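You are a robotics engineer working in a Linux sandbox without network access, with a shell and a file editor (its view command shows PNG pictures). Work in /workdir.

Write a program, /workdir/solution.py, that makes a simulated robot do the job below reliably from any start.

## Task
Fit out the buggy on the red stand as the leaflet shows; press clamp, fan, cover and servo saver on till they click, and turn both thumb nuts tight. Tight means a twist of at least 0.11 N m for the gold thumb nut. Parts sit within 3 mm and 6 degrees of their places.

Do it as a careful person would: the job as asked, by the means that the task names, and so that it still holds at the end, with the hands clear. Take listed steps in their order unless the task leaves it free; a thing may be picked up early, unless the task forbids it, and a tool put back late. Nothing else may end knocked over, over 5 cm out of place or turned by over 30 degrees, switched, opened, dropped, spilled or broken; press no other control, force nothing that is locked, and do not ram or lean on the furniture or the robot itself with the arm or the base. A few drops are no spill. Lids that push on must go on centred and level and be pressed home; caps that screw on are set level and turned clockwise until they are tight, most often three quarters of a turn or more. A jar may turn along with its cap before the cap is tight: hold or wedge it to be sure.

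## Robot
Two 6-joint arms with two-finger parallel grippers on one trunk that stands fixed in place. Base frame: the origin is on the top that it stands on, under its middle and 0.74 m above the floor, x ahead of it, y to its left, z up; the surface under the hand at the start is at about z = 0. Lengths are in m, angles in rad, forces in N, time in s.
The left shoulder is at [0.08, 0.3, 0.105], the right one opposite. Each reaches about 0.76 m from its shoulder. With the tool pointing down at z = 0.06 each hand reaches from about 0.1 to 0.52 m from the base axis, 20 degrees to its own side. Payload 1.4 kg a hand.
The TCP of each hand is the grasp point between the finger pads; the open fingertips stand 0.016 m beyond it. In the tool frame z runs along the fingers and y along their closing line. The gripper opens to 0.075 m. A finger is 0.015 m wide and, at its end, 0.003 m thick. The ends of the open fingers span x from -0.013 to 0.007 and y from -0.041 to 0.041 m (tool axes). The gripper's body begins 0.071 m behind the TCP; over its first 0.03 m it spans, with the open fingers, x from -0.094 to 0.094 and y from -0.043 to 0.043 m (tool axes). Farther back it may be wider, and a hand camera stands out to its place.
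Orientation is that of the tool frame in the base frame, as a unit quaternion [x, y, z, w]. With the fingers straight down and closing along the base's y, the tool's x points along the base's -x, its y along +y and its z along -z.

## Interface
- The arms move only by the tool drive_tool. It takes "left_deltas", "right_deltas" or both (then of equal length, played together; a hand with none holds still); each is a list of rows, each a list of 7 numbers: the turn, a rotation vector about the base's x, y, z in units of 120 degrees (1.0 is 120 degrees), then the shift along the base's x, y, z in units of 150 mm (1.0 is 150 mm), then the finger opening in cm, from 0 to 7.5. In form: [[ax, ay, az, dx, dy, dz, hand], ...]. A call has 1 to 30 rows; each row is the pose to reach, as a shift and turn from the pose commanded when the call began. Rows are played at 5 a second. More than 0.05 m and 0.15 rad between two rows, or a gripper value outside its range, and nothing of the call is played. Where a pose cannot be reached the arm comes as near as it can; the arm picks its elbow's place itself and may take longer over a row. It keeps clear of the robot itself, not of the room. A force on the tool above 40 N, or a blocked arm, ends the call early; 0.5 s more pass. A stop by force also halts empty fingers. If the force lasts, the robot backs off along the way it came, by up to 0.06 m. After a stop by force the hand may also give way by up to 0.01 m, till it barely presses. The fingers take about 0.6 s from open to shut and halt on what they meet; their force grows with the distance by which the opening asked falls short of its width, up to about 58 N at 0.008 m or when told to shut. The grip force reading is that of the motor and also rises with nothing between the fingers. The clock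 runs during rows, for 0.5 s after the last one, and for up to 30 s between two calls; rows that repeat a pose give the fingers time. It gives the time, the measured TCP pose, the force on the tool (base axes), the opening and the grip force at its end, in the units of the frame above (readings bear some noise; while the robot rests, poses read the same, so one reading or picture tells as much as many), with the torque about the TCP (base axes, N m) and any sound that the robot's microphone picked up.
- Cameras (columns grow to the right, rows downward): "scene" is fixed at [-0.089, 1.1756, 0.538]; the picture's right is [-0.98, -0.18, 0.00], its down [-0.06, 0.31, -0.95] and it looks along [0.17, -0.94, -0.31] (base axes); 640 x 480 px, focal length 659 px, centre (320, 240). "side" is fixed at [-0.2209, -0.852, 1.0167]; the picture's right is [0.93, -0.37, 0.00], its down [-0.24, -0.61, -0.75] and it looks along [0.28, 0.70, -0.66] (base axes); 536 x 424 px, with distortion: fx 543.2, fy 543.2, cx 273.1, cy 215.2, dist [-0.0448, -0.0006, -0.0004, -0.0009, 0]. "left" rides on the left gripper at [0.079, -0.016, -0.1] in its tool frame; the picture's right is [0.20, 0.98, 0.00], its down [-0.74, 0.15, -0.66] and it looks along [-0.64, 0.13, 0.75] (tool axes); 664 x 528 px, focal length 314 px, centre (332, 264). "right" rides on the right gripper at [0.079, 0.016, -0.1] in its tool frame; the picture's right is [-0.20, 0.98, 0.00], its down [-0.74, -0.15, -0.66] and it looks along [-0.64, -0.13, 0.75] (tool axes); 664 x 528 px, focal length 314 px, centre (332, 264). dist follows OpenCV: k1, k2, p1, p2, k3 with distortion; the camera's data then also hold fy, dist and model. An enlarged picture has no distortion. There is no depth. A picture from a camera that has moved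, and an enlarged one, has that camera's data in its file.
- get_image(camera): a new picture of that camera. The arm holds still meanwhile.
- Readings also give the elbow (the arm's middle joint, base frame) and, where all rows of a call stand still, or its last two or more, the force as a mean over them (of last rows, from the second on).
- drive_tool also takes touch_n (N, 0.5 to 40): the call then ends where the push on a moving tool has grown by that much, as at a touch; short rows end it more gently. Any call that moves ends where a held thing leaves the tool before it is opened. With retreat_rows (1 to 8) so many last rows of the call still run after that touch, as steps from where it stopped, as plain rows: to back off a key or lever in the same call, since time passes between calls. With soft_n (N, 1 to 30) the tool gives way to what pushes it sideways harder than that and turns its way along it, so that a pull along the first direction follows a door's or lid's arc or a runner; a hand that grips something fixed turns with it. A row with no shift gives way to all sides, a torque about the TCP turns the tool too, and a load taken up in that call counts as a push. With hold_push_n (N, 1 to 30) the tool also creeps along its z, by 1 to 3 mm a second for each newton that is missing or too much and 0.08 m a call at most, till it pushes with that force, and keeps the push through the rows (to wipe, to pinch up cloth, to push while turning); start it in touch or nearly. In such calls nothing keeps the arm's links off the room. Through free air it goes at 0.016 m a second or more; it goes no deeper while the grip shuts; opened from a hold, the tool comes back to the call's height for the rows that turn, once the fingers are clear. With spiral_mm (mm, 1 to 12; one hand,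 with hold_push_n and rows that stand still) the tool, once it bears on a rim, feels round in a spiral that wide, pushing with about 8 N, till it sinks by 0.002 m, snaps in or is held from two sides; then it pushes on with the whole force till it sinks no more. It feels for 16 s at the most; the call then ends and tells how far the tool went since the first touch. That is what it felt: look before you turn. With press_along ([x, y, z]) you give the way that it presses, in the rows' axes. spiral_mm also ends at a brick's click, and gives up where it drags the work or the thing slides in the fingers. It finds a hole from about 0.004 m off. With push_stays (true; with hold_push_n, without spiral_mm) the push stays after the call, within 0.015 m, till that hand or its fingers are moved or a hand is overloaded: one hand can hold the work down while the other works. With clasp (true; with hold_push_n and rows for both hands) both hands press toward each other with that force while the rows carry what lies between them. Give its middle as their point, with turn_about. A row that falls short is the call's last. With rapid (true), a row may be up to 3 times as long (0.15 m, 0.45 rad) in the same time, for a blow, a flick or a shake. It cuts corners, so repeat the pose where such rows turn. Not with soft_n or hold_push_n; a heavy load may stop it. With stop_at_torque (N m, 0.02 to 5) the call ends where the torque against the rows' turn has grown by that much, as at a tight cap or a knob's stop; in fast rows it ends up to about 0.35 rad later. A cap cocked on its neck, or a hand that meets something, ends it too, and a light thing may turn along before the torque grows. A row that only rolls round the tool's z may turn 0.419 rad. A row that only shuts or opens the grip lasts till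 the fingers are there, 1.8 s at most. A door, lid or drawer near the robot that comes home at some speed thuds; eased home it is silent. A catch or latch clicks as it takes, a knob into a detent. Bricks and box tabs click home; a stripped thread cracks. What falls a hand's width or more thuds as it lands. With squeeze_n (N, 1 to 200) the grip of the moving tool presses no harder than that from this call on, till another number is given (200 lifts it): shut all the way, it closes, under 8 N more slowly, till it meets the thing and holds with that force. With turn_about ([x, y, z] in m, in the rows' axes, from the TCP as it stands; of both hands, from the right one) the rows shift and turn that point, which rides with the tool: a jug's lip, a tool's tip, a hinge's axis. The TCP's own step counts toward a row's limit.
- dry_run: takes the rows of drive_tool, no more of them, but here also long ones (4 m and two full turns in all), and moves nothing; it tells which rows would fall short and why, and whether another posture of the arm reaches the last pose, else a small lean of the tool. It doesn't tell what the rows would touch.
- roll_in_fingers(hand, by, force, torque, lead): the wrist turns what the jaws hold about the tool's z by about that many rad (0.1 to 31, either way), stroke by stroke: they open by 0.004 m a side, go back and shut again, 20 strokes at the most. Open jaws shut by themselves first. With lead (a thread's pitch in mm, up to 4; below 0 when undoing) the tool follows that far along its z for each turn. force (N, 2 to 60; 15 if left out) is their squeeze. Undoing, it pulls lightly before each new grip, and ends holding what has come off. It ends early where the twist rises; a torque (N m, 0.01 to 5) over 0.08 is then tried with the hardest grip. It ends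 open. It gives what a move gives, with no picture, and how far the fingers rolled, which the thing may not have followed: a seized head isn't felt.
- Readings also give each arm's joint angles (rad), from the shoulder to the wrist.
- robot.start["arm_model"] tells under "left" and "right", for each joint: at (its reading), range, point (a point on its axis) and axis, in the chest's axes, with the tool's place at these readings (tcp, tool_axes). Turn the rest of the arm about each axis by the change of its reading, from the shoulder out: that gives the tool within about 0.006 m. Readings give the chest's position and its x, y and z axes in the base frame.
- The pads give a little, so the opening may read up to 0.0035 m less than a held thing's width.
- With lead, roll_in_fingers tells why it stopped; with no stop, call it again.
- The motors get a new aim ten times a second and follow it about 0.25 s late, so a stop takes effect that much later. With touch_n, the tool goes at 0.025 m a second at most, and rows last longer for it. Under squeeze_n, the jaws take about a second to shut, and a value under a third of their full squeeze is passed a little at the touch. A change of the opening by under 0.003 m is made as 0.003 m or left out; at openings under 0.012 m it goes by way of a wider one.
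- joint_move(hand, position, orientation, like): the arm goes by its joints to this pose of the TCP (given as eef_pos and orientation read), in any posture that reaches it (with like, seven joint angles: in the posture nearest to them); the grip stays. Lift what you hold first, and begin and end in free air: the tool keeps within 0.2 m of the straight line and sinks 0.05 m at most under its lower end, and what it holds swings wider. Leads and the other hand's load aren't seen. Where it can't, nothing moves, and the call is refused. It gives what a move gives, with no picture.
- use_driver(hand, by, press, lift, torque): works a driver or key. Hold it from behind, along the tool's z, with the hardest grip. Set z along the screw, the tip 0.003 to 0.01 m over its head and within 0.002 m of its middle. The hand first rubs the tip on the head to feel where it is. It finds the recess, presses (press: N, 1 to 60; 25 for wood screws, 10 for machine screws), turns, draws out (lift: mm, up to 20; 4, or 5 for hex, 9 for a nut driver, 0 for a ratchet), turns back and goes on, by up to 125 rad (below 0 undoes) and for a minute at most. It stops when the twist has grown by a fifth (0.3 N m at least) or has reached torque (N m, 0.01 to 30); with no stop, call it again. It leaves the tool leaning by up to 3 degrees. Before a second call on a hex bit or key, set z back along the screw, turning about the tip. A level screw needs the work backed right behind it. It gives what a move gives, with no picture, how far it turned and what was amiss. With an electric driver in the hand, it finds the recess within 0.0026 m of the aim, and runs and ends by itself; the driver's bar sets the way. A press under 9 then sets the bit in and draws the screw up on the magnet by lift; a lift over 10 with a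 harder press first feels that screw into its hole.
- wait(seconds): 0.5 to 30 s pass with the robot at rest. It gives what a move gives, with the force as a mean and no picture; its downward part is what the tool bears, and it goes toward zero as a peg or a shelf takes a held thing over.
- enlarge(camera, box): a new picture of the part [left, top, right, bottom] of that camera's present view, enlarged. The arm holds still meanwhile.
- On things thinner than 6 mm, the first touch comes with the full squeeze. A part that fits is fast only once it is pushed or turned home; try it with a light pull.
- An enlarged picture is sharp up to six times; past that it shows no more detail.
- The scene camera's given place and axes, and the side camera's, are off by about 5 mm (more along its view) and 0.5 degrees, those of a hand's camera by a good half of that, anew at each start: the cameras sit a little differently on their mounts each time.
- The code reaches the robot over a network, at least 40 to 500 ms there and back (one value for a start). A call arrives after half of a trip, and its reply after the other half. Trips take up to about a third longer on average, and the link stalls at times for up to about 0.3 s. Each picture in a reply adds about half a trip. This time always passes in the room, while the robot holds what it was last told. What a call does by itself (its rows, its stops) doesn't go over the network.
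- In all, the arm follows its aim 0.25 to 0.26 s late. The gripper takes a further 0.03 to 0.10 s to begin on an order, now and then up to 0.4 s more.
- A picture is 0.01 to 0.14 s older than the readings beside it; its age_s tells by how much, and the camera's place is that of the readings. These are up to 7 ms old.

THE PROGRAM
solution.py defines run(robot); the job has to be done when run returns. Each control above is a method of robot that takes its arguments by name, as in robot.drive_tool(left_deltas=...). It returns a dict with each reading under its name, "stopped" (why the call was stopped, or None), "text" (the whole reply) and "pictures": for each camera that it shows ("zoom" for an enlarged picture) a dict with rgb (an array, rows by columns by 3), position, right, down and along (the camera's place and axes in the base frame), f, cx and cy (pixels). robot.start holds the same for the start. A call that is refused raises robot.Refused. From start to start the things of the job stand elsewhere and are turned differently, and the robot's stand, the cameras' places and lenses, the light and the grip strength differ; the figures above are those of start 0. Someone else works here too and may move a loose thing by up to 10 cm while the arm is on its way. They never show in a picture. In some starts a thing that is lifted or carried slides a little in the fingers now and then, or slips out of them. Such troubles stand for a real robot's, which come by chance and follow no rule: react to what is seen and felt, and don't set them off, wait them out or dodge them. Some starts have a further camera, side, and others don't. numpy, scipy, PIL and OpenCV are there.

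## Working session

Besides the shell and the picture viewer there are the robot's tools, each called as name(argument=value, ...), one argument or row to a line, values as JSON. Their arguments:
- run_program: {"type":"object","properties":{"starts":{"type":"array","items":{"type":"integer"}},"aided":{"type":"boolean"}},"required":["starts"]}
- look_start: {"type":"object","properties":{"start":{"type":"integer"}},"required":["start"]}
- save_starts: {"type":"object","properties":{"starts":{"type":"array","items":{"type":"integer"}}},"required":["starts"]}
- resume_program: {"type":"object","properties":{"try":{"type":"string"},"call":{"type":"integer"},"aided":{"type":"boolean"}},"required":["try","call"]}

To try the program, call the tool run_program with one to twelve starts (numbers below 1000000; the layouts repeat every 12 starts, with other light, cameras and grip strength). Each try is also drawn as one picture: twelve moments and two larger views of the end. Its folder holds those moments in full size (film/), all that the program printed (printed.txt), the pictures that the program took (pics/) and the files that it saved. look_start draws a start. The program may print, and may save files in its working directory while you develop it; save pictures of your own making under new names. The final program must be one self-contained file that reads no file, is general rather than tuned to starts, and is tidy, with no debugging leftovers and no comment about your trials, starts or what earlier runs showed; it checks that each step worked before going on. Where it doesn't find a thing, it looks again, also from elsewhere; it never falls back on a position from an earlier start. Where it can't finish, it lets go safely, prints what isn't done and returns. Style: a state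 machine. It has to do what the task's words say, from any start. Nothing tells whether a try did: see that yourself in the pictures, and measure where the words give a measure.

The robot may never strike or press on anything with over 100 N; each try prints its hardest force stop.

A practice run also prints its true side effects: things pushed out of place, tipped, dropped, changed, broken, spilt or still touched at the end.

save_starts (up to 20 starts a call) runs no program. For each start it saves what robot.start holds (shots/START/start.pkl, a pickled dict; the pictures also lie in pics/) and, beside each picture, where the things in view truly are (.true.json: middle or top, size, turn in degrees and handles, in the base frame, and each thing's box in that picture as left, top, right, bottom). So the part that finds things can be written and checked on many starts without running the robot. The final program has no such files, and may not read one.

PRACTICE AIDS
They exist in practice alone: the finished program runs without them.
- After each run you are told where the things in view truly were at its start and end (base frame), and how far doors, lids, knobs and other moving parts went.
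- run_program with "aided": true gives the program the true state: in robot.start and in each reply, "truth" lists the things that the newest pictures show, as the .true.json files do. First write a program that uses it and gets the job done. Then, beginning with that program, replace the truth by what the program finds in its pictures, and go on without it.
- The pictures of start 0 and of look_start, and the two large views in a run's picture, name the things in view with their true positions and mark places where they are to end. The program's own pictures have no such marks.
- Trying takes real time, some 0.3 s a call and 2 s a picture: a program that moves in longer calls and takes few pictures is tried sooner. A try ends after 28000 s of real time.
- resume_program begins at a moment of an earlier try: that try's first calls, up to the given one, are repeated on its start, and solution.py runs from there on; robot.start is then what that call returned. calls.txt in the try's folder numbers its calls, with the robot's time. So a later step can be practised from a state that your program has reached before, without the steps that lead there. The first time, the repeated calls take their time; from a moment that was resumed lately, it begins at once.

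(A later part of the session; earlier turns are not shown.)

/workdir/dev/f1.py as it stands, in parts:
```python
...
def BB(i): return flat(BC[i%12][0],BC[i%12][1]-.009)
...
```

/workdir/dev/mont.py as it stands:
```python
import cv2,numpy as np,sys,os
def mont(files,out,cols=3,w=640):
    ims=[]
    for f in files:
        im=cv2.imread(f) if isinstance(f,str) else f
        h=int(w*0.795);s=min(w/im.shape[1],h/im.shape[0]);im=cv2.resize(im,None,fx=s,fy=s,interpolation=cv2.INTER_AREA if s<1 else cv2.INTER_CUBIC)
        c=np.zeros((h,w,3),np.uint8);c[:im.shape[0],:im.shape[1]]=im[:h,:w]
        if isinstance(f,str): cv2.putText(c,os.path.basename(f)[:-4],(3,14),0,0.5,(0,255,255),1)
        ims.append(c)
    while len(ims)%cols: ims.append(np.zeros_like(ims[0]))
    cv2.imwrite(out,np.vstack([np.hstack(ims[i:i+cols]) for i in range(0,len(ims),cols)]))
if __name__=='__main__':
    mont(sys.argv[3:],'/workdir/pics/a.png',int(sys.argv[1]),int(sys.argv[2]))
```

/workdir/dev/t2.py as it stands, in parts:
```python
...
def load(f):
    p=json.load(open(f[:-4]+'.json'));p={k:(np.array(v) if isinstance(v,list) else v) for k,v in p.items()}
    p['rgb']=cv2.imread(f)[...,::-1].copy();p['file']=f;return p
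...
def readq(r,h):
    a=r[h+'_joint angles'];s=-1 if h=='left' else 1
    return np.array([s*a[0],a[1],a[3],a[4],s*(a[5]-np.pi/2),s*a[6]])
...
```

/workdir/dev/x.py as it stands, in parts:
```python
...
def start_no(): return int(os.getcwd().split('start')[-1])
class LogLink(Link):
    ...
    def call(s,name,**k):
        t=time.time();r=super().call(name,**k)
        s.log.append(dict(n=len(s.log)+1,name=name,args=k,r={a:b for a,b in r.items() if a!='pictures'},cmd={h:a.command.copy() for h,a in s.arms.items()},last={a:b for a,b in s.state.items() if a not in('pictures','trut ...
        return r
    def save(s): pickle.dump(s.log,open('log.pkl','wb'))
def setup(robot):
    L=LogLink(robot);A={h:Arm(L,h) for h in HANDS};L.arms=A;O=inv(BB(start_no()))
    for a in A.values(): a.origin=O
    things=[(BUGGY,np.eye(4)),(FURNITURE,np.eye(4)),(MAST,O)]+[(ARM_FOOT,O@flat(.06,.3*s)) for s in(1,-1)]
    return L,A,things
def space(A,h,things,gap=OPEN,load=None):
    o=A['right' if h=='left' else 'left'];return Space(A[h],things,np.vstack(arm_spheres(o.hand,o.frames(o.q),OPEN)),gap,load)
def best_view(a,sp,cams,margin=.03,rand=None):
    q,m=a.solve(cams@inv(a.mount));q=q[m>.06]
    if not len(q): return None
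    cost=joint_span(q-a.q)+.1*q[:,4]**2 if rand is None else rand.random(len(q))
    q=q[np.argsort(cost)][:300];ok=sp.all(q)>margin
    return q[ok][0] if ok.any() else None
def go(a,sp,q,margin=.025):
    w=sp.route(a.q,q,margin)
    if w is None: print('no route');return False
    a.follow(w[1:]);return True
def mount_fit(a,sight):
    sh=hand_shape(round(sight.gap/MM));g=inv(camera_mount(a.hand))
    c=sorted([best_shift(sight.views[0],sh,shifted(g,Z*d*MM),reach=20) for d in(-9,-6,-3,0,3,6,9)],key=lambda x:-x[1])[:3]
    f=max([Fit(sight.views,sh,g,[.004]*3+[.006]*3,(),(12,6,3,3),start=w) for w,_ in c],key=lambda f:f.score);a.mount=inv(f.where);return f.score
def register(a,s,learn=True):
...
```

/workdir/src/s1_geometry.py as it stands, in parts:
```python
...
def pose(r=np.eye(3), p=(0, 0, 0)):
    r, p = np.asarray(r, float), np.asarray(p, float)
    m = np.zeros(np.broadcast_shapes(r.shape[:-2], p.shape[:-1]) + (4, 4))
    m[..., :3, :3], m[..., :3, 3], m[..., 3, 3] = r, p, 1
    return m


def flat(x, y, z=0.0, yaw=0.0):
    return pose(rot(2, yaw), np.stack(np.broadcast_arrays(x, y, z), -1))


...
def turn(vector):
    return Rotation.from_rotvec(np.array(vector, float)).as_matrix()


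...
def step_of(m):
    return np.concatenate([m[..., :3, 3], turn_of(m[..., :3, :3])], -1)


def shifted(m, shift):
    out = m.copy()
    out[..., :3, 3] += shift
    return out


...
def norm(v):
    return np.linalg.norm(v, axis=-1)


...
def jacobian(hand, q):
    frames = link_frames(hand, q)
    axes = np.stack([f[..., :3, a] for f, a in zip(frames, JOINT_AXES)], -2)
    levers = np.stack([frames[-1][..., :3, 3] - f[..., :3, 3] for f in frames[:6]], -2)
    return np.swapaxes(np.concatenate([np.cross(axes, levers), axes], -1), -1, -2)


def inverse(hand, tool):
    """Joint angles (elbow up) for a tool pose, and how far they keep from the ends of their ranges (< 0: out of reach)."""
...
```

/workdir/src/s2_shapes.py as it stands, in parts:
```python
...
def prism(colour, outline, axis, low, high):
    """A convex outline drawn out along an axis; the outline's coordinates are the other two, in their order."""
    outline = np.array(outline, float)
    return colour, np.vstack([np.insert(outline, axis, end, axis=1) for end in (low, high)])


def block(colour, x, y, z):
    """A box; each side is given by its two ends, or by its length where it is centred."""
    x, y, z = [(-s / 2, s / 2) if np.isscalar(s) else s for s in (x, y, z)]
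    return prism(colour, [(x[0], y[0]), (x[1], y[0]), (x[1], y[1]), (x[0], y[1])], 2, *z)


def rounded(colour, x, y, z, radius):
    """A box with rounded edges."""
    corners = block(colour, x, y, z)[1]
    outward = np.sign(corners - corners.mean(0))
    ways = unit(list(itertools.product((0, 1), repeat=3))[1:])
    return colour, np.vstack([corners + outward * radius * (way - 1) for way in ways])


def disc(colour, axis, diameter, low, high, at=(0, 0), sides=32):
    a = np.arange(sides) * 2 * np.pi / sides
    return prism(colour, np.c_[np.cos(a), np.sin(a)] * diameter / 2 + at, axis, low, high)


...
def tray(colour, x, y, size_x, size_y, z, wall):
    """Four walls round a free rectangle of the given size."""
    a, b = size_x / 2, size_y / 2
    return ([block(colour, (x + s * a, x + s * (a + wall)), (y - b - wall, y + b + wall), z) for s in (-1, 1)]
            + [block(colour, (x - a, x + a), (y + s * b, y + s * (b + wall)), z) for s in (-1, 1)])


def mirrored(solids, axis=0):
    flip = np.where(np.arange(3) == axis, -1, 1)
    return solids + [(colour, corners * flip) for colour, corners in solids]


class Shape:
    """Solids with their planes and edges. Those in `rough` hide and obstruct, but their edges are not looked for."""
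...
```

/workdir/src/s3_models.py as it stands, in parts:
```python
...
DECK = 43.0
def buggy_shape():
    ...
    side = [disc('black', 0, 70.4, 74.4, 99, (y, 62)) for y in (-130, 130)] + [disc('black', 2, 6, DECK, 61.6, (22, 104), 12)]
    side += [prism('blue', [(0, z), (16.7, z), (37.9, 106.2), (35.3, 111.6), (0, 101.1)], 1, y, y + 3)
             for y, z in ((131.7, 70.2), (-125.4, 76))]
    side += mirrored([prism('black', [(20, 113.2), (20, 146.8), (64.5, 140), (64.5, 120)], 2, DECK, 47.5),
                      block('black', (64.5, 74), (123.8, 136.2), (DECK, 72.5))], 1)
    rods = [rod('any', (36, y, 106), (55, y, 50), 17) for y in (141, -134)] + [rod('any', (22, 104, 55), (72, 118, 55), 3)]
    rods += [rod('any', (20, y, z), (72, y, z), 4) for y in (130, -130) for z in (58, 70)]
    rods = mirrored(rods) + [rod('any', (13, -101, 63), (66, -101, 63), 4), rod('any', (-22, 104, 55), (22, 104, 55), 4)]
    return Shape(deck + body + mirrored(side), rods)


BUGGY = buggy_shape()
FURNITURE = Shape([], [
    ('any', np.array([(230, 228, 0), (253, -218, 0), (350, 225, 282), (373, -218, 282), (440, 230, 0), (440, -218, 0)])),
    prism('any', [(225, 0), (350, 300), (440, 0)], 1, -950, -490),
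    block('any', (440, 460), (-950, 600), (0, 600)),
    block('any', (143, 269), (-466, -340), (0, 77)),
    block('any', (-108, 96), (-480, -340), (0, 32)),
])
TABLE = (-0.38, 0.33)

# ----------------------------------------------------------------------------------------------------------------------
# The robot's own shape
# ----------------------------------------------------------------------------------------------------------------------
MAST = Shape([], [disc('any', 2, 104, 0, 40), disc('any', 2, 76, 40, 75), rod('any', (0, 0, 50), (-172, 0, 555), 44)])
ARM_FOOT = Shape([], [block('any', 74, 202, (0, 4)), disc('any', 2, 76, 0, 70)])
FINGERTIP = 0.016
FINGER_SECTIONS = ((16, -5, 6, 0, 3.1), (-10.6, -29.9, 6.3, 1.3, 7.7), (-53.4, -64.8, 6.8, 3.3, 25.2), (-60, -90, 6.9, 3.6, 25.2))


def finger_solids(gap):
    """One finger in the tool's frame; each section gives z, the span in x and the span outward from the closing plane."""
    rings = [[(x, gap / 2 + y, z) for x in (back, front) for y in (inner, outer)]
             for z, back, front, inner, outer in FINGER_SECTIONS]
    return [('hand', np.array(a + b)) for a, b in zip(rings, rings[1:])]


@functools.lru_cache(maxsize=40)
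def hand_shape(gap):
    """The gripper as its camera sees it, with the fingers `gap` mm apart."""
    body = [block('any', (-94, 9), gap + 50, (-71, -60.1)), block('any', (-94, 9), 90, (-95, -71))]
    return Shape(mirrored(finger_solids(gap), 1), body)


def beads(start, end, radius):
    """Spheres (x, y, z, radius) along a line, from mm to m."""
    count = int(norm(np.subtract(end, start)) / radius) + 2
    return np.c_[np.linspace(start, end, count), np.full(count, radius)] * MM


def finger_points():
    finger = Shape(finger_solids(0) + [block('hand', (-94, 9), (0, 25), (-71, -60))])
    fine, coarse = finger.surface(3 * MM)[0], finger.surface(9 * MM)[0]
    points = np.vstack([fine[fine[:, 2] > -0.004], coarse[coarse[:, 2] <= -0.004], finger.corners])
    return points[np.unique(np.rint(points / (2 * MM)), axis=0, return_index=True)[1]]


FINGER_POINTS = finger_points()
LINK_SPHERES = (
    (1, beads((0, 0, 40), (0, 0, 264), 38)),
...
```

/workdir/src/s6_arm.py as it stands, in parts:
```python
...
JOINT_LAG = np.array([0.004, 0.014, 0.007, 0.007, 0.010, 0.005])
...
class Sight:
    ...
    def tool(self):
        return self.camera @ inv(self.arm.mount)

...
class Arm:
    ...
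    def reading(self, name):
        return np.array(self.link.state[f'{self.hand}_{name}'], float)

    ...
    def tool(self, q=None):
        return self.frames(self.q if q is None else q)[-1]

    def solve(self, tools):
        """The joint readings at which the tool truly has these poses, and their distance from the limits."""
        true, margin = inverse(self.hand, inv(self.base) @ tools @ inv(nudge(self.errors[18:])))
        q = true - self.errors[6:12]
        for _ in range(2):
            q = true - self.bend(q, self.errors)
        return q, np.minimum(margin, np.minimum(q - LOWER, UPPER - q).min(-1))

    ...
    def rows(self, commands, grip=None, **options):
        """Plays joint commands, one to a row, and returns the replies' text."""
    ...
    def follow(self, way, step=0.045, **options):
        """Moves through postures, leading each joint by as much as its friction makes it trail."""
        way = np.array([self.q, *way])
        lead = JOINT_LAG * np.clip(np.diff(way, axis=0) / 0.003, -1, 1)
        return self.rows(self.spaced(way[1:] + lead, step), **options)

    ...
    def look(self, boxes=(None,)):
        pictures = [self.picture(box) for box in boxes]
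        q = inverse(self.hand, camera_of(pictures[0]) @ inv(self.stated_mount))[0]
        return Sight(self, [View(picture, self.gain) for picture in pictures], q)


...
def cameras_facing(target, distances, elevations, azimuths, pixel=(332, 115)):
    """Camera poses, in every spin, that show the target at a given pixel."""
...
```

View /workdir/pics/layouts.png

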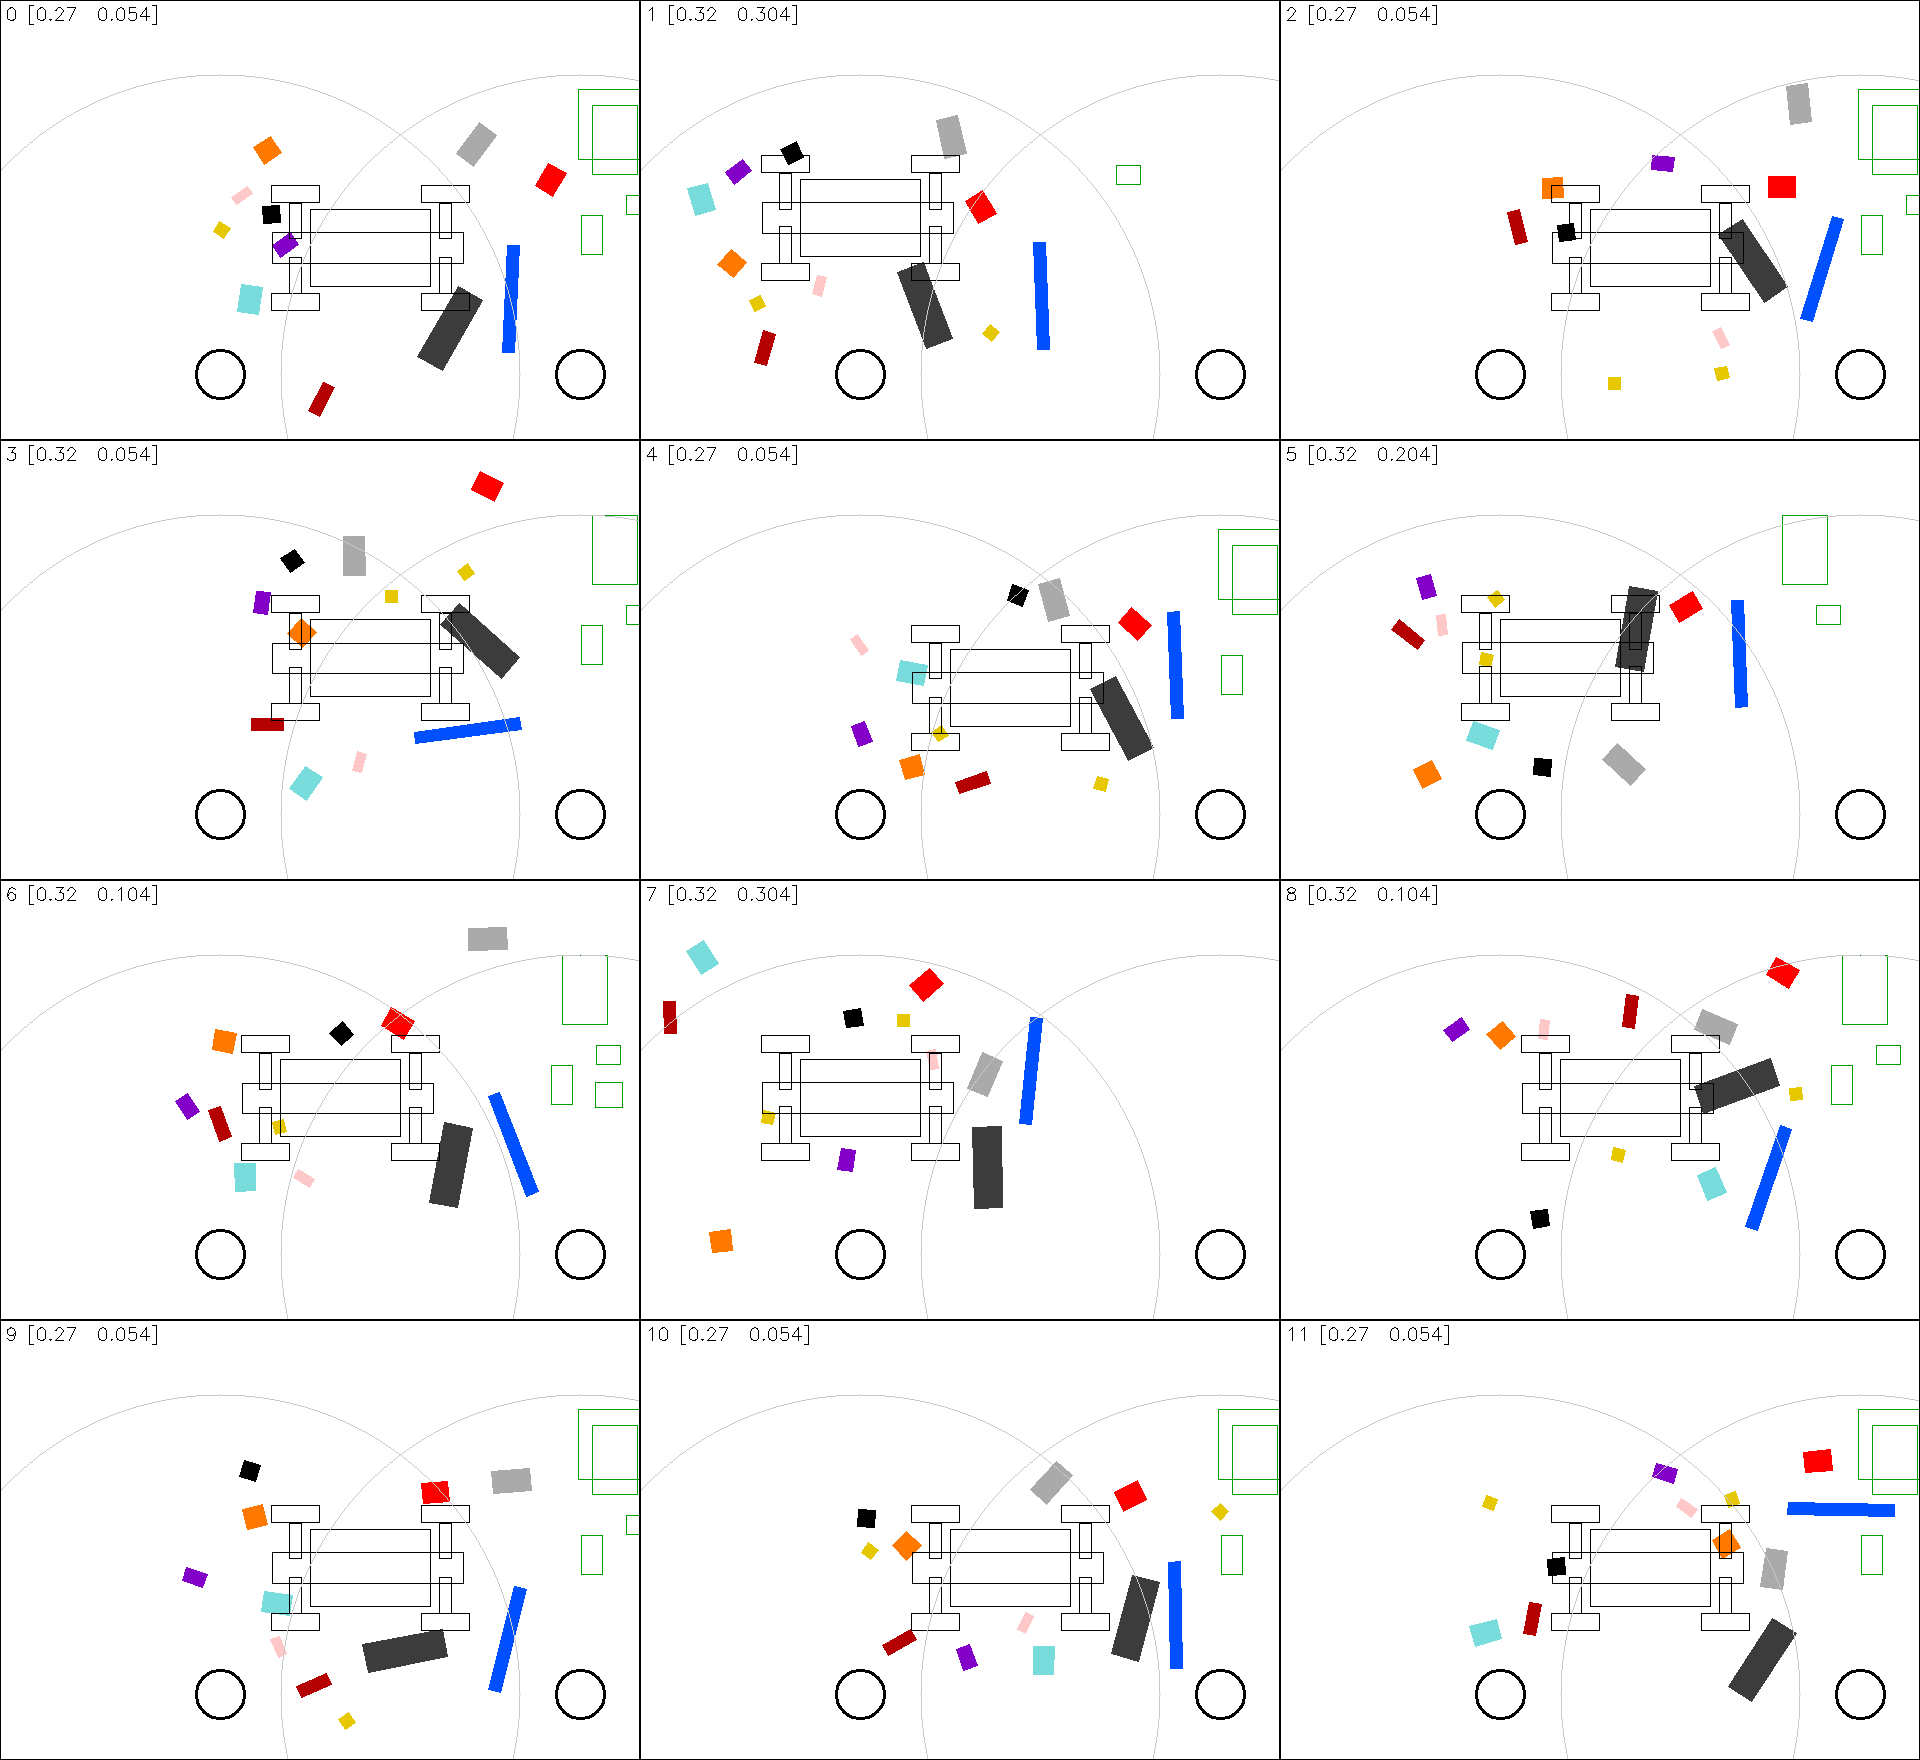

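```bash
cd /workdir; cat > dev/k1.py <<'E'
from x import *
from t2 import readq
for run in ('runs/008_start3','runs/009_start7'):
  log=pickle.load(open(run+'/log.pkl','rb'))
  for h in HANDS:
    D=[];T=[]
    for e,n in zip(log,log[1:]):
        if e['name']=='drive_tool' and h+'_deltas' in e['args']:
            r=e['r'];q=readq(r,h);c=inverse(h,n['cmd'][h])[0]
            D.append(c-q);T.append(jacobian(h,q).T@np.r_[r[h+'_force'],r[h+'_wrist_torque']])
    D=np.array(D);T=np.array(T)
    if len(D)<10: continue
    ok=np.abs(D).max(1)<.06;D=D[ok];T=T[ok]
    print(run,h,len(D))
    for j in range(6):
        A=np.c_[D[:,j],np.ones(len(D))];c=np.linalg.lstsq(A,T[:,j],rcond=None)[0];print('  ',j,c.round(3),'res',(A@c-T[:,j]).std().round(3),'D sd',D[:,j].std().round(4),'mean',D[:,j].mean().round(4))
print(log[5]['r']['text']); print(log[5]['r'].keys())
p=pickle.load(open('dev/c7.pkl','rb'))
for k,v in p.items(): print(k,{a:round(b,2) for a,b in v.items()})
E
python3 dev/k1.py; python3 -c "
import json
for t in json.load(open('/workdir/shots/3/pics/000_scene.true.json'))[:30] if isinstance(json.load(open('/workdir/shots/3/pics/000_scene.true.json')),list) else [json.load(open('/workdir/shots/3/pics/000_scene.true.json'))]: print(str(t)[:3000])
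"
```

```text
runs/008_start3 left 60
   0 [-10.313  -0.012] res 0.283 D sd 0.0058 mean 0.0
   1 [ 7.998 -0.057] res 0.267 D sd 0.0088 mean 0.0027
   2 [-39.264   0.018] res 0.499 D sd 0.0096 mean 0.0015
   3 [-3.976  0.024] res 0.411 D sd 0.0143 mean 0.0027
   4 [ 2.197 -0.024] res 0.113 D sd 0.0132 mean 0.0011
   5 [-2.364  0.014] res 0.069 D sd 0.0104 mean -0.0015
runs/008_start3 right 43
   0 [-29.978  -0.026] res 0.351 D sd 0.0051 mean 0.001
   1 [19.308  0.015] res 0.306 D sd 0.0107 mean 0.0022
   2 [-60.087   0.049] res 0.417 D sd 0.0117 mean -0.0014
   3 [22.58   0.047] res 0.422 D sd 0.0118 mean 0.0022
   4 [-0.415  0.022] res 0.123 D sd 0.0091 mean 0.001
   5 [-3.163 -0.002] res 0.108 D sd 0.0079 mean -0.0021
runs/009_start7 left 41
   0 [-4.817  0.029] res 0.197 D sd 0.0063 mean 0.0001
   1 [ 4.621 -0.02 ] res 0.243 D sd 0.0103 mean 0.0015
   2 [-39.612  -0.002] res 0.397 D sd 0.009 mean 0.0019
   3 [ 5.242 -0.025] res 0.358 D sd 0.0122 mean -0.0005
   4 [ 3.361 -0.005] res 0.113 D sd 0.011 mean 0.0002
   5 [-2.623  0.006] res 0.061 D sd 0.0109 mean -0.0
runs/009_start7 right 38
   0 [-15.81    0.137] res 0.389 D sd 0.0051 mean 0.0005
   1 [ 7.278 -0.008] res 0.405 D sd 0.0133 mean 0.002
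   2 [-48.91   -0.002] res 0.664 D sd 0.0112 mean -0.0017
   3 [31.095  0.053] res 0.576 D sd 0.0081 mean 0.0016
   4 [-0.183 -0.031] res 0.156 D sd 0.011 mean -0.0012
   5 [-2.7   -0.007] res 0.113 D sd 0.0066 mean 0.001
clock: 12.2
left_eef_pos: [0.2541, 0.3046, 0.2182]
left_orientation: [-0.591, 0.789, -0.121, 0.117]
left_force: [0.0, 0.9, 0.8]
left_wrist_torque: [0.02, -0.03, -0.01]
left_opening: 0.0751
left_gripper_force: 0.1
left_joint angles: [-0.351, -0.431, 0.0, 1.822, 1.452, 1.408, 0.96]
left_elbow: [-0.025, 0.2688, 0.345]
right_eef_pos: [0.2223, -0.5077, 0.3796]
right_orientation: [0.388, 0.801, -0.202, 0.408]
right_force: [0.4, 1.2, -0.8]
right_wrist_torque: [0.01, -0.01, 0.01]
right_opening: 0.0751
right_gripper_force: 0.1
right_joint angles: [-0.904, -0.309, 0.0, 1.21, 1.295, 1.574, -0.005]
right_elbow: [0.023, -0.253, 0.357]
left joints allow a turn about the tool's z of: [3.491, -1.047]
chest position: [-0.0001, 0.0, 0.1051]
chest axes: [[1.0, 0.0, 0.0], [0.0, 1.0, 0.0], [0.0, 0.0, 1.0]]
dict_keys(['stopped', 'text', 'clock', 'left_eef_pos', 'left_orientation', 'left_force', 'left_wrist_torque', 'left_opening', 'left_gripper_force', 'left_joint angles', 'left_elbow', 'right_eef_pos', 'right_orientation', 'right_force', 'right_wrist_torque', 'right_opening', 'right_gripper_force', 'right_joint angles', 'right_elbow', "left joints allow a turn about the tool's z of", 'chest position', 'chest axes', 'truth'])
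silver {'a': -23.42, 'cd': 33.59, 'c': -26.32, 'bd': 11.19, 'b': 28.47, 'pd': 11.74, 'p0': 31.23, 'p1': 37.06}
orange {'zb': 11.76, 'zf': 19.65, 'zt': 22.93, 'i': 29.1, 't': 1.88}
purple {'h': 15.97, 'r': 0.89, 'l0': -16.14, 'l1': 5.1, 'lw': 20.25, 'c0': 7.59, 'c1': 15.48, 'cw': 18.95}
banded {'L': 39.64, 'W': 19.56, 'r': 1.08, 'h': 33.98, 'b0': 9.39, 'b1': 21.07, 'el': 53.66, 'ew': 17.57, 'e0': 26.41, 'e1': 28.0, 'l0': -0.11, 'l1': 18.11, 'lw': 16.28, 'dd': 13.32, 'dz': 37.49, 'sx': -10.09, 'sd': 5.67, 'sz': 40.78}
fan {'w': 27.91, 'h': 11.36, 'r': 1.22, 'd': 9.29}
clear {'l': 45.15, 'w': 33.28, 'r': 1.26}
saver {'d': 15.11, 'h': 10.96, 'w0': 10.25, 'w1': 6.41, 'l': 23.89, 'z0': 7.85}
gold {'d': 19.91, 'h': 10.26}
pack {'h': 24.99, 'w': 46.91, 'l': 131.19, 'lw': 31.67, 'l0': -47.39, 'l1': 36.61, 'ww': 25.12, 'w0': -1.44, 'w1': 34.02}
strap {'w': 19.96, 'l': 178.23, 't': 1.81, 'hw': 11.48, 'hl': 43.28, 'h': 12.48, 'rw': 3.0, 'rl': 128.0, 'rh': 2.0}
clamp {'L': 25.56, 'zc': 2.9, 'ri': 18.38, 'ro': 21.93, 'yo': 21.79, 'yi': 18.37, 'fp': 4.45, 'ft': 1.41, 'h': 33.61}
{'time_s': 0.0, 'things': [{'name': 'silver buggy motor', 'centre': [0.49, 0.076, 0.018], 'size': [0.064, 0.036, 0.036], 'yaw': -179.0, 'tilt': 0, 'foot_top_z': [0.0, 0.036], 'box': [324, 158, 352, 195]}, {'name': 'orange speed controller', 'centre': [0.362, 0.163, 0.012], 'size': [0.034, 0.034, 0.023], 'yaw': -133.0, 'tilt': 0, 'foot_top_z': [0.0, 0.023], 'box': [263, 214, 275, 225]}, {'name': 'purple receiver', 'centre': [0.412, 0.23, 0.008], 'size': [0.024, 0.036, 0.016], 'yaw': -97.0, 'tilt': 0, 'foot_top_z': [0.0, 0.016], 'box': [228, 180, 247, 206]}, {'name': 'red banded servo', 'centre': [0.209, 0.221, 0.021], 'size': [0.02, 0.054, 0.042], 'yaw': -179.0, 'tilt': 0, 'foot_top_z': [0.0, 0.042], 'box': [180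, 286, 215, 310]}, {'name': 'long stick pack', 'centre': [0.348, -0.134, 0.012], 'size': [0.135, 0.047, 0.024], 'yaw': 48.0, 'tilt': 0, 'foot_top_z': [0.0, 0.024], 'box': [399, 253, 468, 330]}, {'name': 'blue battery strap', 'centre': [0.199, -0.113, 0.007], 'size': [0.178, 0.02, 0.014], 'yaw': 98.0, 'tilt': 0, 'foot_top_z': [0.0, 0.014], 'box': [338, 355, 452, 389]}, {'name': 'red finned motor clamp', 'centre': [0.606, -0.146, 0.013], 'size': [0.044, 0.026, 0.034], 'yaw': 64.0, 'tilt': 90, 'foot_top_z': [0.0, 0.026], 'box': [459, 145, 491, 177]}, {'name': 'black cooling fan', 'centre': [0.482, 0.179, 0.006], 'size': [0.028, 0.028, 0.011], 'yaw': -144.0, 'tilt': 0, 'foot_top_z': [0.0, 0.011], 'box': [271, 159, 290, 178]}, {'name': 'clear receiver cover', 'centre': [0.111, 0.157, 0.01], 'size': [0.034, 0.046, 0.019], 'yaw': 55.0, 'tilt': 0, 'foot_top_z': [0.0, 0.019], 'box': [194, 351, 231, 387]}, {'name': 'white servo saver', 'centre': [0.146, 0.067, 0.006], 'size': [0.032, 0.015, 0.012], 'yaw': 165.0, 'tilt': 0, 'foot_top_z': [0.0, 0.012], 'box': [266, 357, 282, 377]}, {'name': 'gold thumb nut', 'centre': [0.423, 0.015, 0.006], 'size': [0.02, 0.02, 0.012], 'yaw': 0.0, 'tilt': 0, 'foot_top_z': [0.0, 0.012], 'box': [353, 217, 365, 230]}, {'name': 'gold thumb nut', 'centre': [0.463, -0.11, 0.006], 'size': [0.02, 0.02, 0.012], 'yaw': -52.0, 'tilt': 0, 'foot_top_z': [0.0, 0.012], 'box': [431, 218, 442, 230]}, {'name': 'boxed shocks', 'centre': [0.342, -0.32, 0.011], 'size': [0.036, 0.066, 0.022], 'yaw': -90.0, 'tilt': 0, 'foot_top_z': [0.0, 0.022], 'box': [528, 303, 562, 350]}, {'name': 'club address label', 'centre': [0.5, -0.358, 0.075], 'size': [0.076, 0.114, 0.0], 'yaw': -90.0, 'tilt': 0, 'foot_top_z': [0.075, 0.076]}, {'name': 'front right buggy wheel', 'centre': [0.407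, 0.175, 0.062], 'moves': 'turns', 'axis': [1.0, 0.0, 0.0], 'pivot': [0.407, 0.175, 0.062], 'now': -0.0, 'shut_open': [0.0, 360.0], 'box': [242, 171, 289, 207]}, {'name': 'boxed bearings', 'centre': [0.392, -0.398, 0.012], 'size': [0.04, 0.032, 0.024], 'yaw': -90.0, 'tilt': 0, 'foot_top_z': [0.0, 0.024]}]}
```

View /workdir/shots/3/pics/000_scene.png

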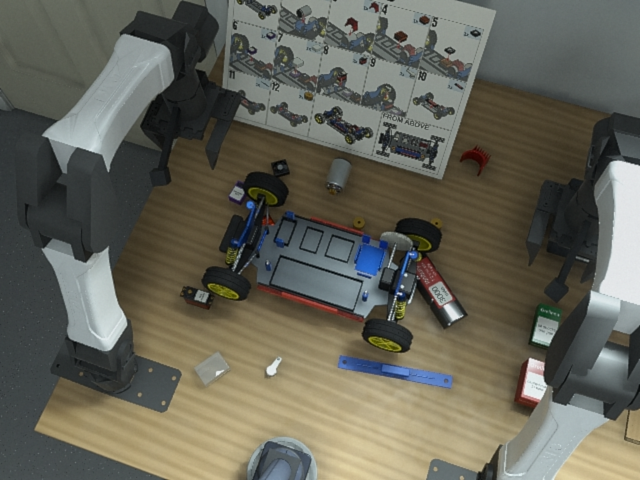

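```bash
cd /workdir; python3 - <<'E'
s=open('src/s3_models.py').read()
s=s.replace("""    return Shape(deck + body + mirrored(side), rods)
""","""    foot = [block('any', 112, 140, (0, 6)), disc('any', 2, 54, 6, 32, sides=16)]
    return Shape(deck + body + mirrored(side), rods + foot)
""")
s=s.replace("""TABLE = (-0.38, 0.33)
""",'''TABLE = (-0.38, 0.33)


# ----------------------------------------------------------------------------------------------------------------------
# The kit. A part's frame has the buggy's axes once the part is seated, and its origin in the underside.
# ----------------------------------------------------------------------------------------------------------------------
class Kind:
    """A sort of part.

    seats: where its origin belongs. turns: how often it looks the same in a full turn.
    grips: for each way to pinch it, the closing axis, the width and the spots where the fingertips may end.
    entry: how far above its seat it first meets what guides it. button: where it is pressed till it clicks.
    """

    def __init__(self, name, shape, seats, grips, entry, turns=1, button=None, rests=(np.eye(4),)):
        self.name, self.shape, self.turns, self.rests = name, shape, turns, rests
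        self.seats = [pose(p=np.array(seat) * MM) for seat in seats]
        self.grips = [(axis, width * MM, np.array(spots) * MM) for axis, width, spots in grips]
        self.entry = entry * MM
        self.button = None if button is None else np.array(button) * MM
        self.alike = flat(0, 0, 0, np.arange(turns) * 2 * np.pi / turns)


def spots(xs, ys, zs):
    return list(itertools.product(xs, ys, zs))


def motor_kind():
    axis = (0, 18)
    solids = [disc('silver', 0, 36, -23.4, 25, axis), disc('black', 0, 33.6, -26.3, -23.4, axis),
              disc('silver', 0, 11.2, 25, 28.5, axis, 16), disc('gold', 0, 11.7, 31.2, 37.1, axis, 16)]
    shape = Shape(solids, [disc('any', 0, 3, 28.5, 31.2, axis, 8)])
    return Kind('motor', shape, [(29.3, -68, 44.5)], [(1, 36, spots((0, -10, 10), [0], [15.5]))], 23)


def clamp_kind():
    angles = np.linspace(0, np.pi / 2, 6)
    half = [prism('red', [(r * np.cos(a), 2.9 + r * np.sin(a)) for r in (18.4, 21.9) for a in pair], 0, -12.9, 12.9)
            for pair in zip(angles, angles[1:])] + [block('red', 25.8, (18.4, 21.9), (0, 2.9))]
    fins = [block('red', 25.8, (y - 0.8, y + 0.8), (4 + np.sqrt(18.4 ** 2 - y ** 2), 33.5)) for y in range(-15, 16, 5)]
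    grips = [(0, 25.8, spots([0], [0], [21])), (1, 43.8, spots((0, -5, 5), [0], (2.5, 0)))]
    return Kind('clamp', Shape(mirrored(half, 1) + fins), [(30, -68, 59.5)], grips, 3, 2, (0, 0, 33.5),
                (pose(rot(1, -np.pi / 2), (0.017, 0, 0.0129)), np.eye(4)))


def controller_kind():
    solids = [rounded('black', 34, 34, (0, 11.8), 0.6), block('orange', 34, 34, (11.8, 19.7)),
              *tray('orange', 0, 0, 29.2, 29.2, (19.7, 22.9), 1.9)]
    grips = [(0, 34, spots([0], (0, -8, 8), (9, 5))), (1, 34, spots((0, -8, 8), [0], (9, 5)))]
    return Kind('speed controller', Shape(solids), [(32, -17, DECK)], grips, 4.5, 2)


def fan_kind():
    shape = Shape([rounded('black', 28, 28, (0, 11.3), 1.2), disc('white', 2, 9.3, 10.8, 11.35, sides=20)])
    grips = [(0, 28, spots([0], (0, -7, 7), [5])), (1, 28, spots((0, -7, 7), [0], [5]))]
    return Kind('fan', shape, [(32, -17, DECK + 19.7)], grips, 3.2, 4, (0, 0, 11.3))


def receiver_kind():
    shape = Shape([rounded('purple', 36, 24, (0, 16), 0.9), block('white', (-16.1, 5.1), 20.3, (15.5, 16.1)),
                   block('black', (7.6, 15.5), 19, (15.5, 16.1))])
    grips = [(0, 36, spots([0], (0, -5, 5), (7, 5))), (1, 24, spots((0, -10, 10), [0], (7, 5)))]
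    return Kind('receiver', shape, [(32, 31, DECK)], grips, 4.5)


def cover_kind():
    grips = [(0, 45.5, spots([0], (0, -9, 9), [7])), (1, 33.5, spots((0, -13, 13), [0], [7]))]
    return Kind('cover', Shape([rounded('clear', 45.4, 33.4, (0, 19), 1.2)]), [(32, 31, DECK)], grips, 16, 2, (0, 0, 19))


def servo_kind():
    solids = [rounded('black', 39.9, 19.8, (0, 34.4), 1.1), block('band', 40, 19.9, (9.5, 21.4)),
              block('black', 54, 17.8, (26.5, 28.3)), block('white', (0, 18.3), 16.4, (34, 34.5)),
              disc('black', 2, 13.5, 34.4, 38, (-10.1, 0), 20), disc('gold', 2, 5.7, 38, 41.3, (-10.1, 0), 16)]
    return Kind('servo', Shape(solids), [(32, 76, DECK)], [(1, 20, spots((0, -11, 11), [0], (18, 12)))], 8.6)


def saver_kind():
    solids = [disc('white', 2, 15.1, 0, 11, sides=24), prism('white', [(-5.1, 0), (5.1, 0), (3.2, 23.9), (-3.2, 23.9)], 2, 7.9, 11)]
    shape = Shape(solids, [disc('any', 2, 5, 11, 17, (0, 20.5), 10)])
    return Kind('servo saver', shape, [(21.9, 76, DECK + 38)], [(0, 15, spots([0], [0], (3, 5)))], 3.5, 1, (0, 0, 11))


def pack_kind():
    section = [(s * (11.3 + 12.2 * np.cos(a)), 12.2 + 12.2 * np.sin(a)) for a in np.linspace(-1, 1, 9) * np.pi / 2 for s in (1, -1)]
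    shape = Shape([prism('black', section, 1, -66, 66), block('label', 31.7, (-47.4, 36.6), (24, 24.5)),
                   block('white', 25.1, (-1.4, 34), (24, 24.55))])
    return Kind('pack', shape, [(-36, 0, DECK)], [(0, 47, spots([0], (0, -15, 15, -35, 35, -55, 55), [9]))], 7)


def strap_kind():
    shape = Shape([block('blue', 20, 178, (0, 1.9)), block('blue', 11.5, 43.3, (1.9, 12.5))],
                  [block('blue', 2.5, 126, (1.9, 4))] + [disc('any', 2, 8, 0, 1.95, (0, y), 12) for y in (-80, 80)])
    return Kind('strap', shape, [(-36, 0, 67)], [(0, 11.5, spots([0], (0, -13, 13), [4.5]))], 11, 2)


def nut_kind():
    shape = Shape([disc('gold', 2, 19.9, 0, 10.3, sides=24)], [disc('any', 2, 6, 9.8, 10.35, sides=12)])
    return Kind('thumb nut', shape, [(-36, -80, 69), (-36, 80, 69)], [(0, 20, spots([0], [0], (3, 5)))], 9, 24)


MOTOR, CLAMP, CONTROLLER, FAN, RECEIVER, COVER, SERVO, SAVER, PACK, STRAP, NUT = KIT = (
    motor_kind(), clamp_kind(), controller_kind(), fan_kind(), receiver_kind(), cover_kind(), servo_kind(), saver_kind(),
    pack_kind(), strap_kind(), nut_kind())
''')
open('src/s3_models.py','w').write(s)
E
cat >> dev/x.py <<'E'
KEY={'silver':MOTOR,'clamp':CLAMP,'orange':CONTROLLER,'fan':FAN,'purple':RECEIVER,'clear':COVER,'banded':SERVO,'saver':SAVER,'pack':PACK,'strap':STRAP,'gold':NUT}
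def true_parts(truth,start):
    """(kind, world pose) from truth entries"""
    O=inv(BB(start));out=[]
    for t in truth:
        k=next((v for n,v in KEY.items() if n in t['name']),None)
        if k is None or 'size' not in t: continue
        c=t['centre'];z=t['foot_top_z'][0]
        if k is MOTOR: W=flat(c[0],c[1],z,t['yaw']*DEG)@flat(-.007,0)
        else:
            W=flat(c[0],c[1],z,(t['yaw']+90)*DEG)
            if k is SAVER: W=W@flat(0,-.0085)
            if k is CLAMP and t['tilt']>45: W=W@CLAMP.rests[0]
        out.append((k,O@W))
    return out
PARK={'left':np.array([.9,-.3,1.2,1.3,0,0]),'right':np.array([-.9,-.3,1.2,1.3,0,0])}
def calibrate(A,h,things,n=6,f=None):
    a=A[h];sp=space(A,h,things);rng=np.random.default_rng(1)
    for k in range(n):
        if k<2: cams=cameras_facing(np.array([0,0,.05]),[.3,.33],np.radians([65,75,85]),np.radians(np.arange(0,360,30)));q=best_view(a,sp,cams,.05)
        else:
            cams=cameras_facing(np.array([rng.uniform(-.06,.06),rng.uniform(-.1,.1),.05]),[.2,.24,.3],np.radians([40,55,70,85]),np.radians(np.arange(0,360,30)));q=best_view(a,sp,cams,.04,rng)
        if q is None or not go(a,sp,q): continue
        s=a.look([None,[166,0,498,264]])
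        if k==0: print('mount',mount_fit(a,s),file=f);s.camera=a.tool(s.q)@a.mount
        pred=s.camera;fit=register(a,s)
        print(h,k,round(fit.score,2),(step_of(inv(pred)@s.camera)*1000).round(1),file=f,flush=True)
def checkpoint(L,A,extra=None):
    L.call('wait',seconds=.5)
    pickle.dump((len(L.log),{h:{k:v for k,v in a.__dict__.items() if k!='link'} for h,a in A.items()},extra),open(f'ck{len(L.log)}.pkl','wb'));print('checkpoint',len(L.log))
def resume(robot,path):
    n,D,extra=pickle.load(open('/workdir/runs/'+path,'rb'));L=LogLink(robot);L.log=[None]*n;A={}
    for h in HANDS: A[h]=Arm.__new__(Arm);A[h].__dict__.update(D[h]);A[h].link=L
    L.arms=A;O=A['left'].origin
    return L,A,[(BUGGY,np.eye(4)),(FURNITURE,np.eye(4)),(MAST,O)]+[(ARM_FOOT,O@flat(.06,.3*s)) for s in(1,-1)],extra
def down(p,yaw): return pose(rot(2,yaw)@DOWN,p)
E
cat > solution.py <<'E'
import sys; sys.path.insert(0,'/workdir/dev')
from x import *
def run(robot):
    L,A,things=setup(robot);f=open('out.txt','w');rng=np.random.default_rng(1);data=[]
    parts=true_parts(robot.start['truth'],start_no());things+=[(k.shape,w) for k,w in parts]
    try:
        go(A['right'],space(A,'right',things),PARK['right'])
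        calibrate(A,'left',things,6,f);a=A['left'];sp=space(A,'left',things)
        checkpoint(L,A,[(k.name,w) for k,w in parts])
        def cmd(): return inverse('left',a.command)[0]
        # settle tests
        T0=down((-.03,0,.10),0);go(a,sp,a.solve(T0)[0]);a.rows([cmd()]*3,grip=0)
        bias=np.zeros(6)
        for k in range(12):
            T=shifted(T0,rng.uniform(-1,1,3)*(.02 if k%2 else .004));g=a.solve(T)[0]
            for it in range(5):
                q=a.q;s=np.sign(g-q);c0=cmd();c=np.where(np.abs(g-q)>.0008,g+bias+s*JOINT_LAG,c0)
                way=list(np.linspace(c0,c,3)[1:]) if it else list(np.linspace(c0,c,5)[1:])
                a.rows(way);q1=a.q;mv=(q1-q)*s>.001
                nb=c-q1-s*JOINT_LAG;bias=np.where(mv,.5*bias+.5*nb,np.where((np.abs(g-q)>.0008),bias+s*.001,bias))
                print(k,it,'err',((a.tool()[:3,3]-T[:3,3])*1000).round(1),'want',((g-q)*1000).round(1),'miss',((g-q1)*1000).round(1),'d',((c-q1)*1000).round(1),'F',a.reading('force'),file=f,flush=True)
        # press on the deck
        for p,yaw in(((-.036,0,.05),0),((.032,-.017,.05),1.2)):
            T=down(p,yaw);T=shifted(T,Z*.016);a.follow([a.solve(shifted(T,Z*.04))[0],a.solve(T)[0]])
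            for k in range(16):
                a.rows([a.solve(shifted(T,-Z*.002*k))[0]+JOINT_LAG*[0,1,0,0,0,0]]*2);q=a.q
                print('press',k,((a.tool()[:3,3]-T[:3,3])*1000).round(1),'d',((cmd()-q)*1000).round(1),'F',a.reading('force'),a.reading('wrist_torque'),'tau',(jacobian('left',q).T@np.r_[a.reading('force'),a.reading('wrist_torque')]).round(2),file=f,flush=True)
                if norm(a.reading('force'))>25: break
            a.follow([a.solve(shifted(T,Z*.04))[0]])
    finally: L.save()
E
python3 -c "
import sys;sys.path.insert(0,'dev')
from x import *
print(len(KIT))"
```

```text
11
```

run_program(
  starts=[7],
  aided=true,
)

```text
start 7: the program ran to its end; ended at 155 s after 118 calls; force stops 0; side effects: none; picture: runs/010_start7/film.png
truly, at the start (base frame, m): silver buggy motor middle [0.359, 0.091, 0.018], turned 157.0 degrees; orange speed controller middle [0.081, 0.531, 0.012], turned 8.0 degrees; purple receiver middle [0.217, 0.322, 0.008], turned 81.0 degrees; red banded servo middle [0.454, 0.617, 0.021], turned -88.0 degrees; long stick pack middle [0.204, 0.087, 0.012], turned 1.0 degrees; blue battery strap middle [0.365, 0.015, 0.007], turned -6.0 degrees; red finned motor clamp middle [0.509, 0.189, 0.013], turned 132.0 degrees; black cooling fan middle [0.453, 0.311, 0.006], turned 99.0 degrees; clear receiver cover middle [0.554, 0.563, 0.01], turned 123.0 degrees; white servo saver middle [0.384, 0.179, 0.006], turned -169.0 degrees; gold thumb nut middle [0.287, 0.453, 0.006], turned -101.0 degrees; gold thumb nut middle [0.45, 0.227, 0.006], turned 0.0 degrees; buggy chassis middle [0.32, 0.304, 0.076], turned -90.0 degrees; brown spares carton left top flap middle [0.414, -0.285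, 0.008], turned to 0.0 degrees (shut 90.0, open 0.0); brown spares carton front top flap middle [0.418, -0.315, 0.002], turned to 0.0 degrees (shut 90.0, open 0.0); brown spares carton left wall middle [0.332, -0.285, 0.008], turned to 2.0 degrees (shut 90.0, open 0.0)
truly, at the end (base frame, m): silver buggy motor middle [0.359, 0.091, 0.018], turned 157.0 degrees; orange speed controller middle [0.081, 0.531, 0.012], turned 8.0 degrees; purple receiver middle [0.217, 0.322, 0.008], turned 81.0 degrees; red banded servo middle [0.454, 0.617, 0.021], turned -88.0 degrees; long stick pack middle [0.204, 0.087, 0.012], turned 1.0 degrees; blue battery strap middle [0.365, 0.015, 0.007], turned -6.0 degrees; red finned motor clamp middle [0.509, 0.189, 0.013], turned 132.0 degrees; black cooling fan middle [0.453, 0.311, 0.006], turned 99.0 degrees; clear receiver cover middle [0.554, 0.563, 0.01], turned 123.0 degrees; white servo saver middle [0.384, 0.179, 0.006], turned -169.0 degrees; gold thumb nut middle [0.287, 0.453, 0.006], turned -101.0 degrees; gold thumb nut middle [0.45, 0.227, 0.006], turned 0.0 degrees; buggy chassis middle [0.32, 0.304, 0.076], turned -90.0 degrees; rear right buggy wheel middle [0.407, 0.165, 0.062], turned to -0.0 degrees (shut 0.0, open 360.0); front right buggy wheel middle [0.407, 0.425, 0.062], turned to -0.0 degrees (shut 0.0, open 360.0); rear left buggy wheel middle [0.233, 0.165, 0.062], turned to -0.0 degrees (shut 0.0, open 360.0)
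truly, parts that move: brown spares carton left top flap turns from 90 (shut) to 0 (open) degrees: 0 at the start, 0 to 0 on the way, 0 at the end; brown spares carton front top flap turns from 90 (shut) to 0 (open) degrees: 0 at the start, 0 to 0 on the way, 0 at the end; brown spares carton left wall turns from 90 (shut) to 0 (open) degrees: 2 at the start, 2 to 2 on the way, 2 at the end; rear right buggy wheel turns from 0 (shut) to 360 (open) degrees: -0 at the start, -0 to -0 on the way, -0 at the end; front right buggy wheel turns from 0 (shut) to 360 (open) degrees: -0 at the start, -0 to -0 on the way, -0 at the end; rear left buggy wheel turns from 0 (shut) to 360 (open) degrees: -0 at the start, -0 to -0 on the way, -0 at the end; front left buggy wheel turns from 0 (shut) to 360 (open) degrees: -0 at the start, -0 to -0 on the way, -0 at the end
checkpoint 20
```

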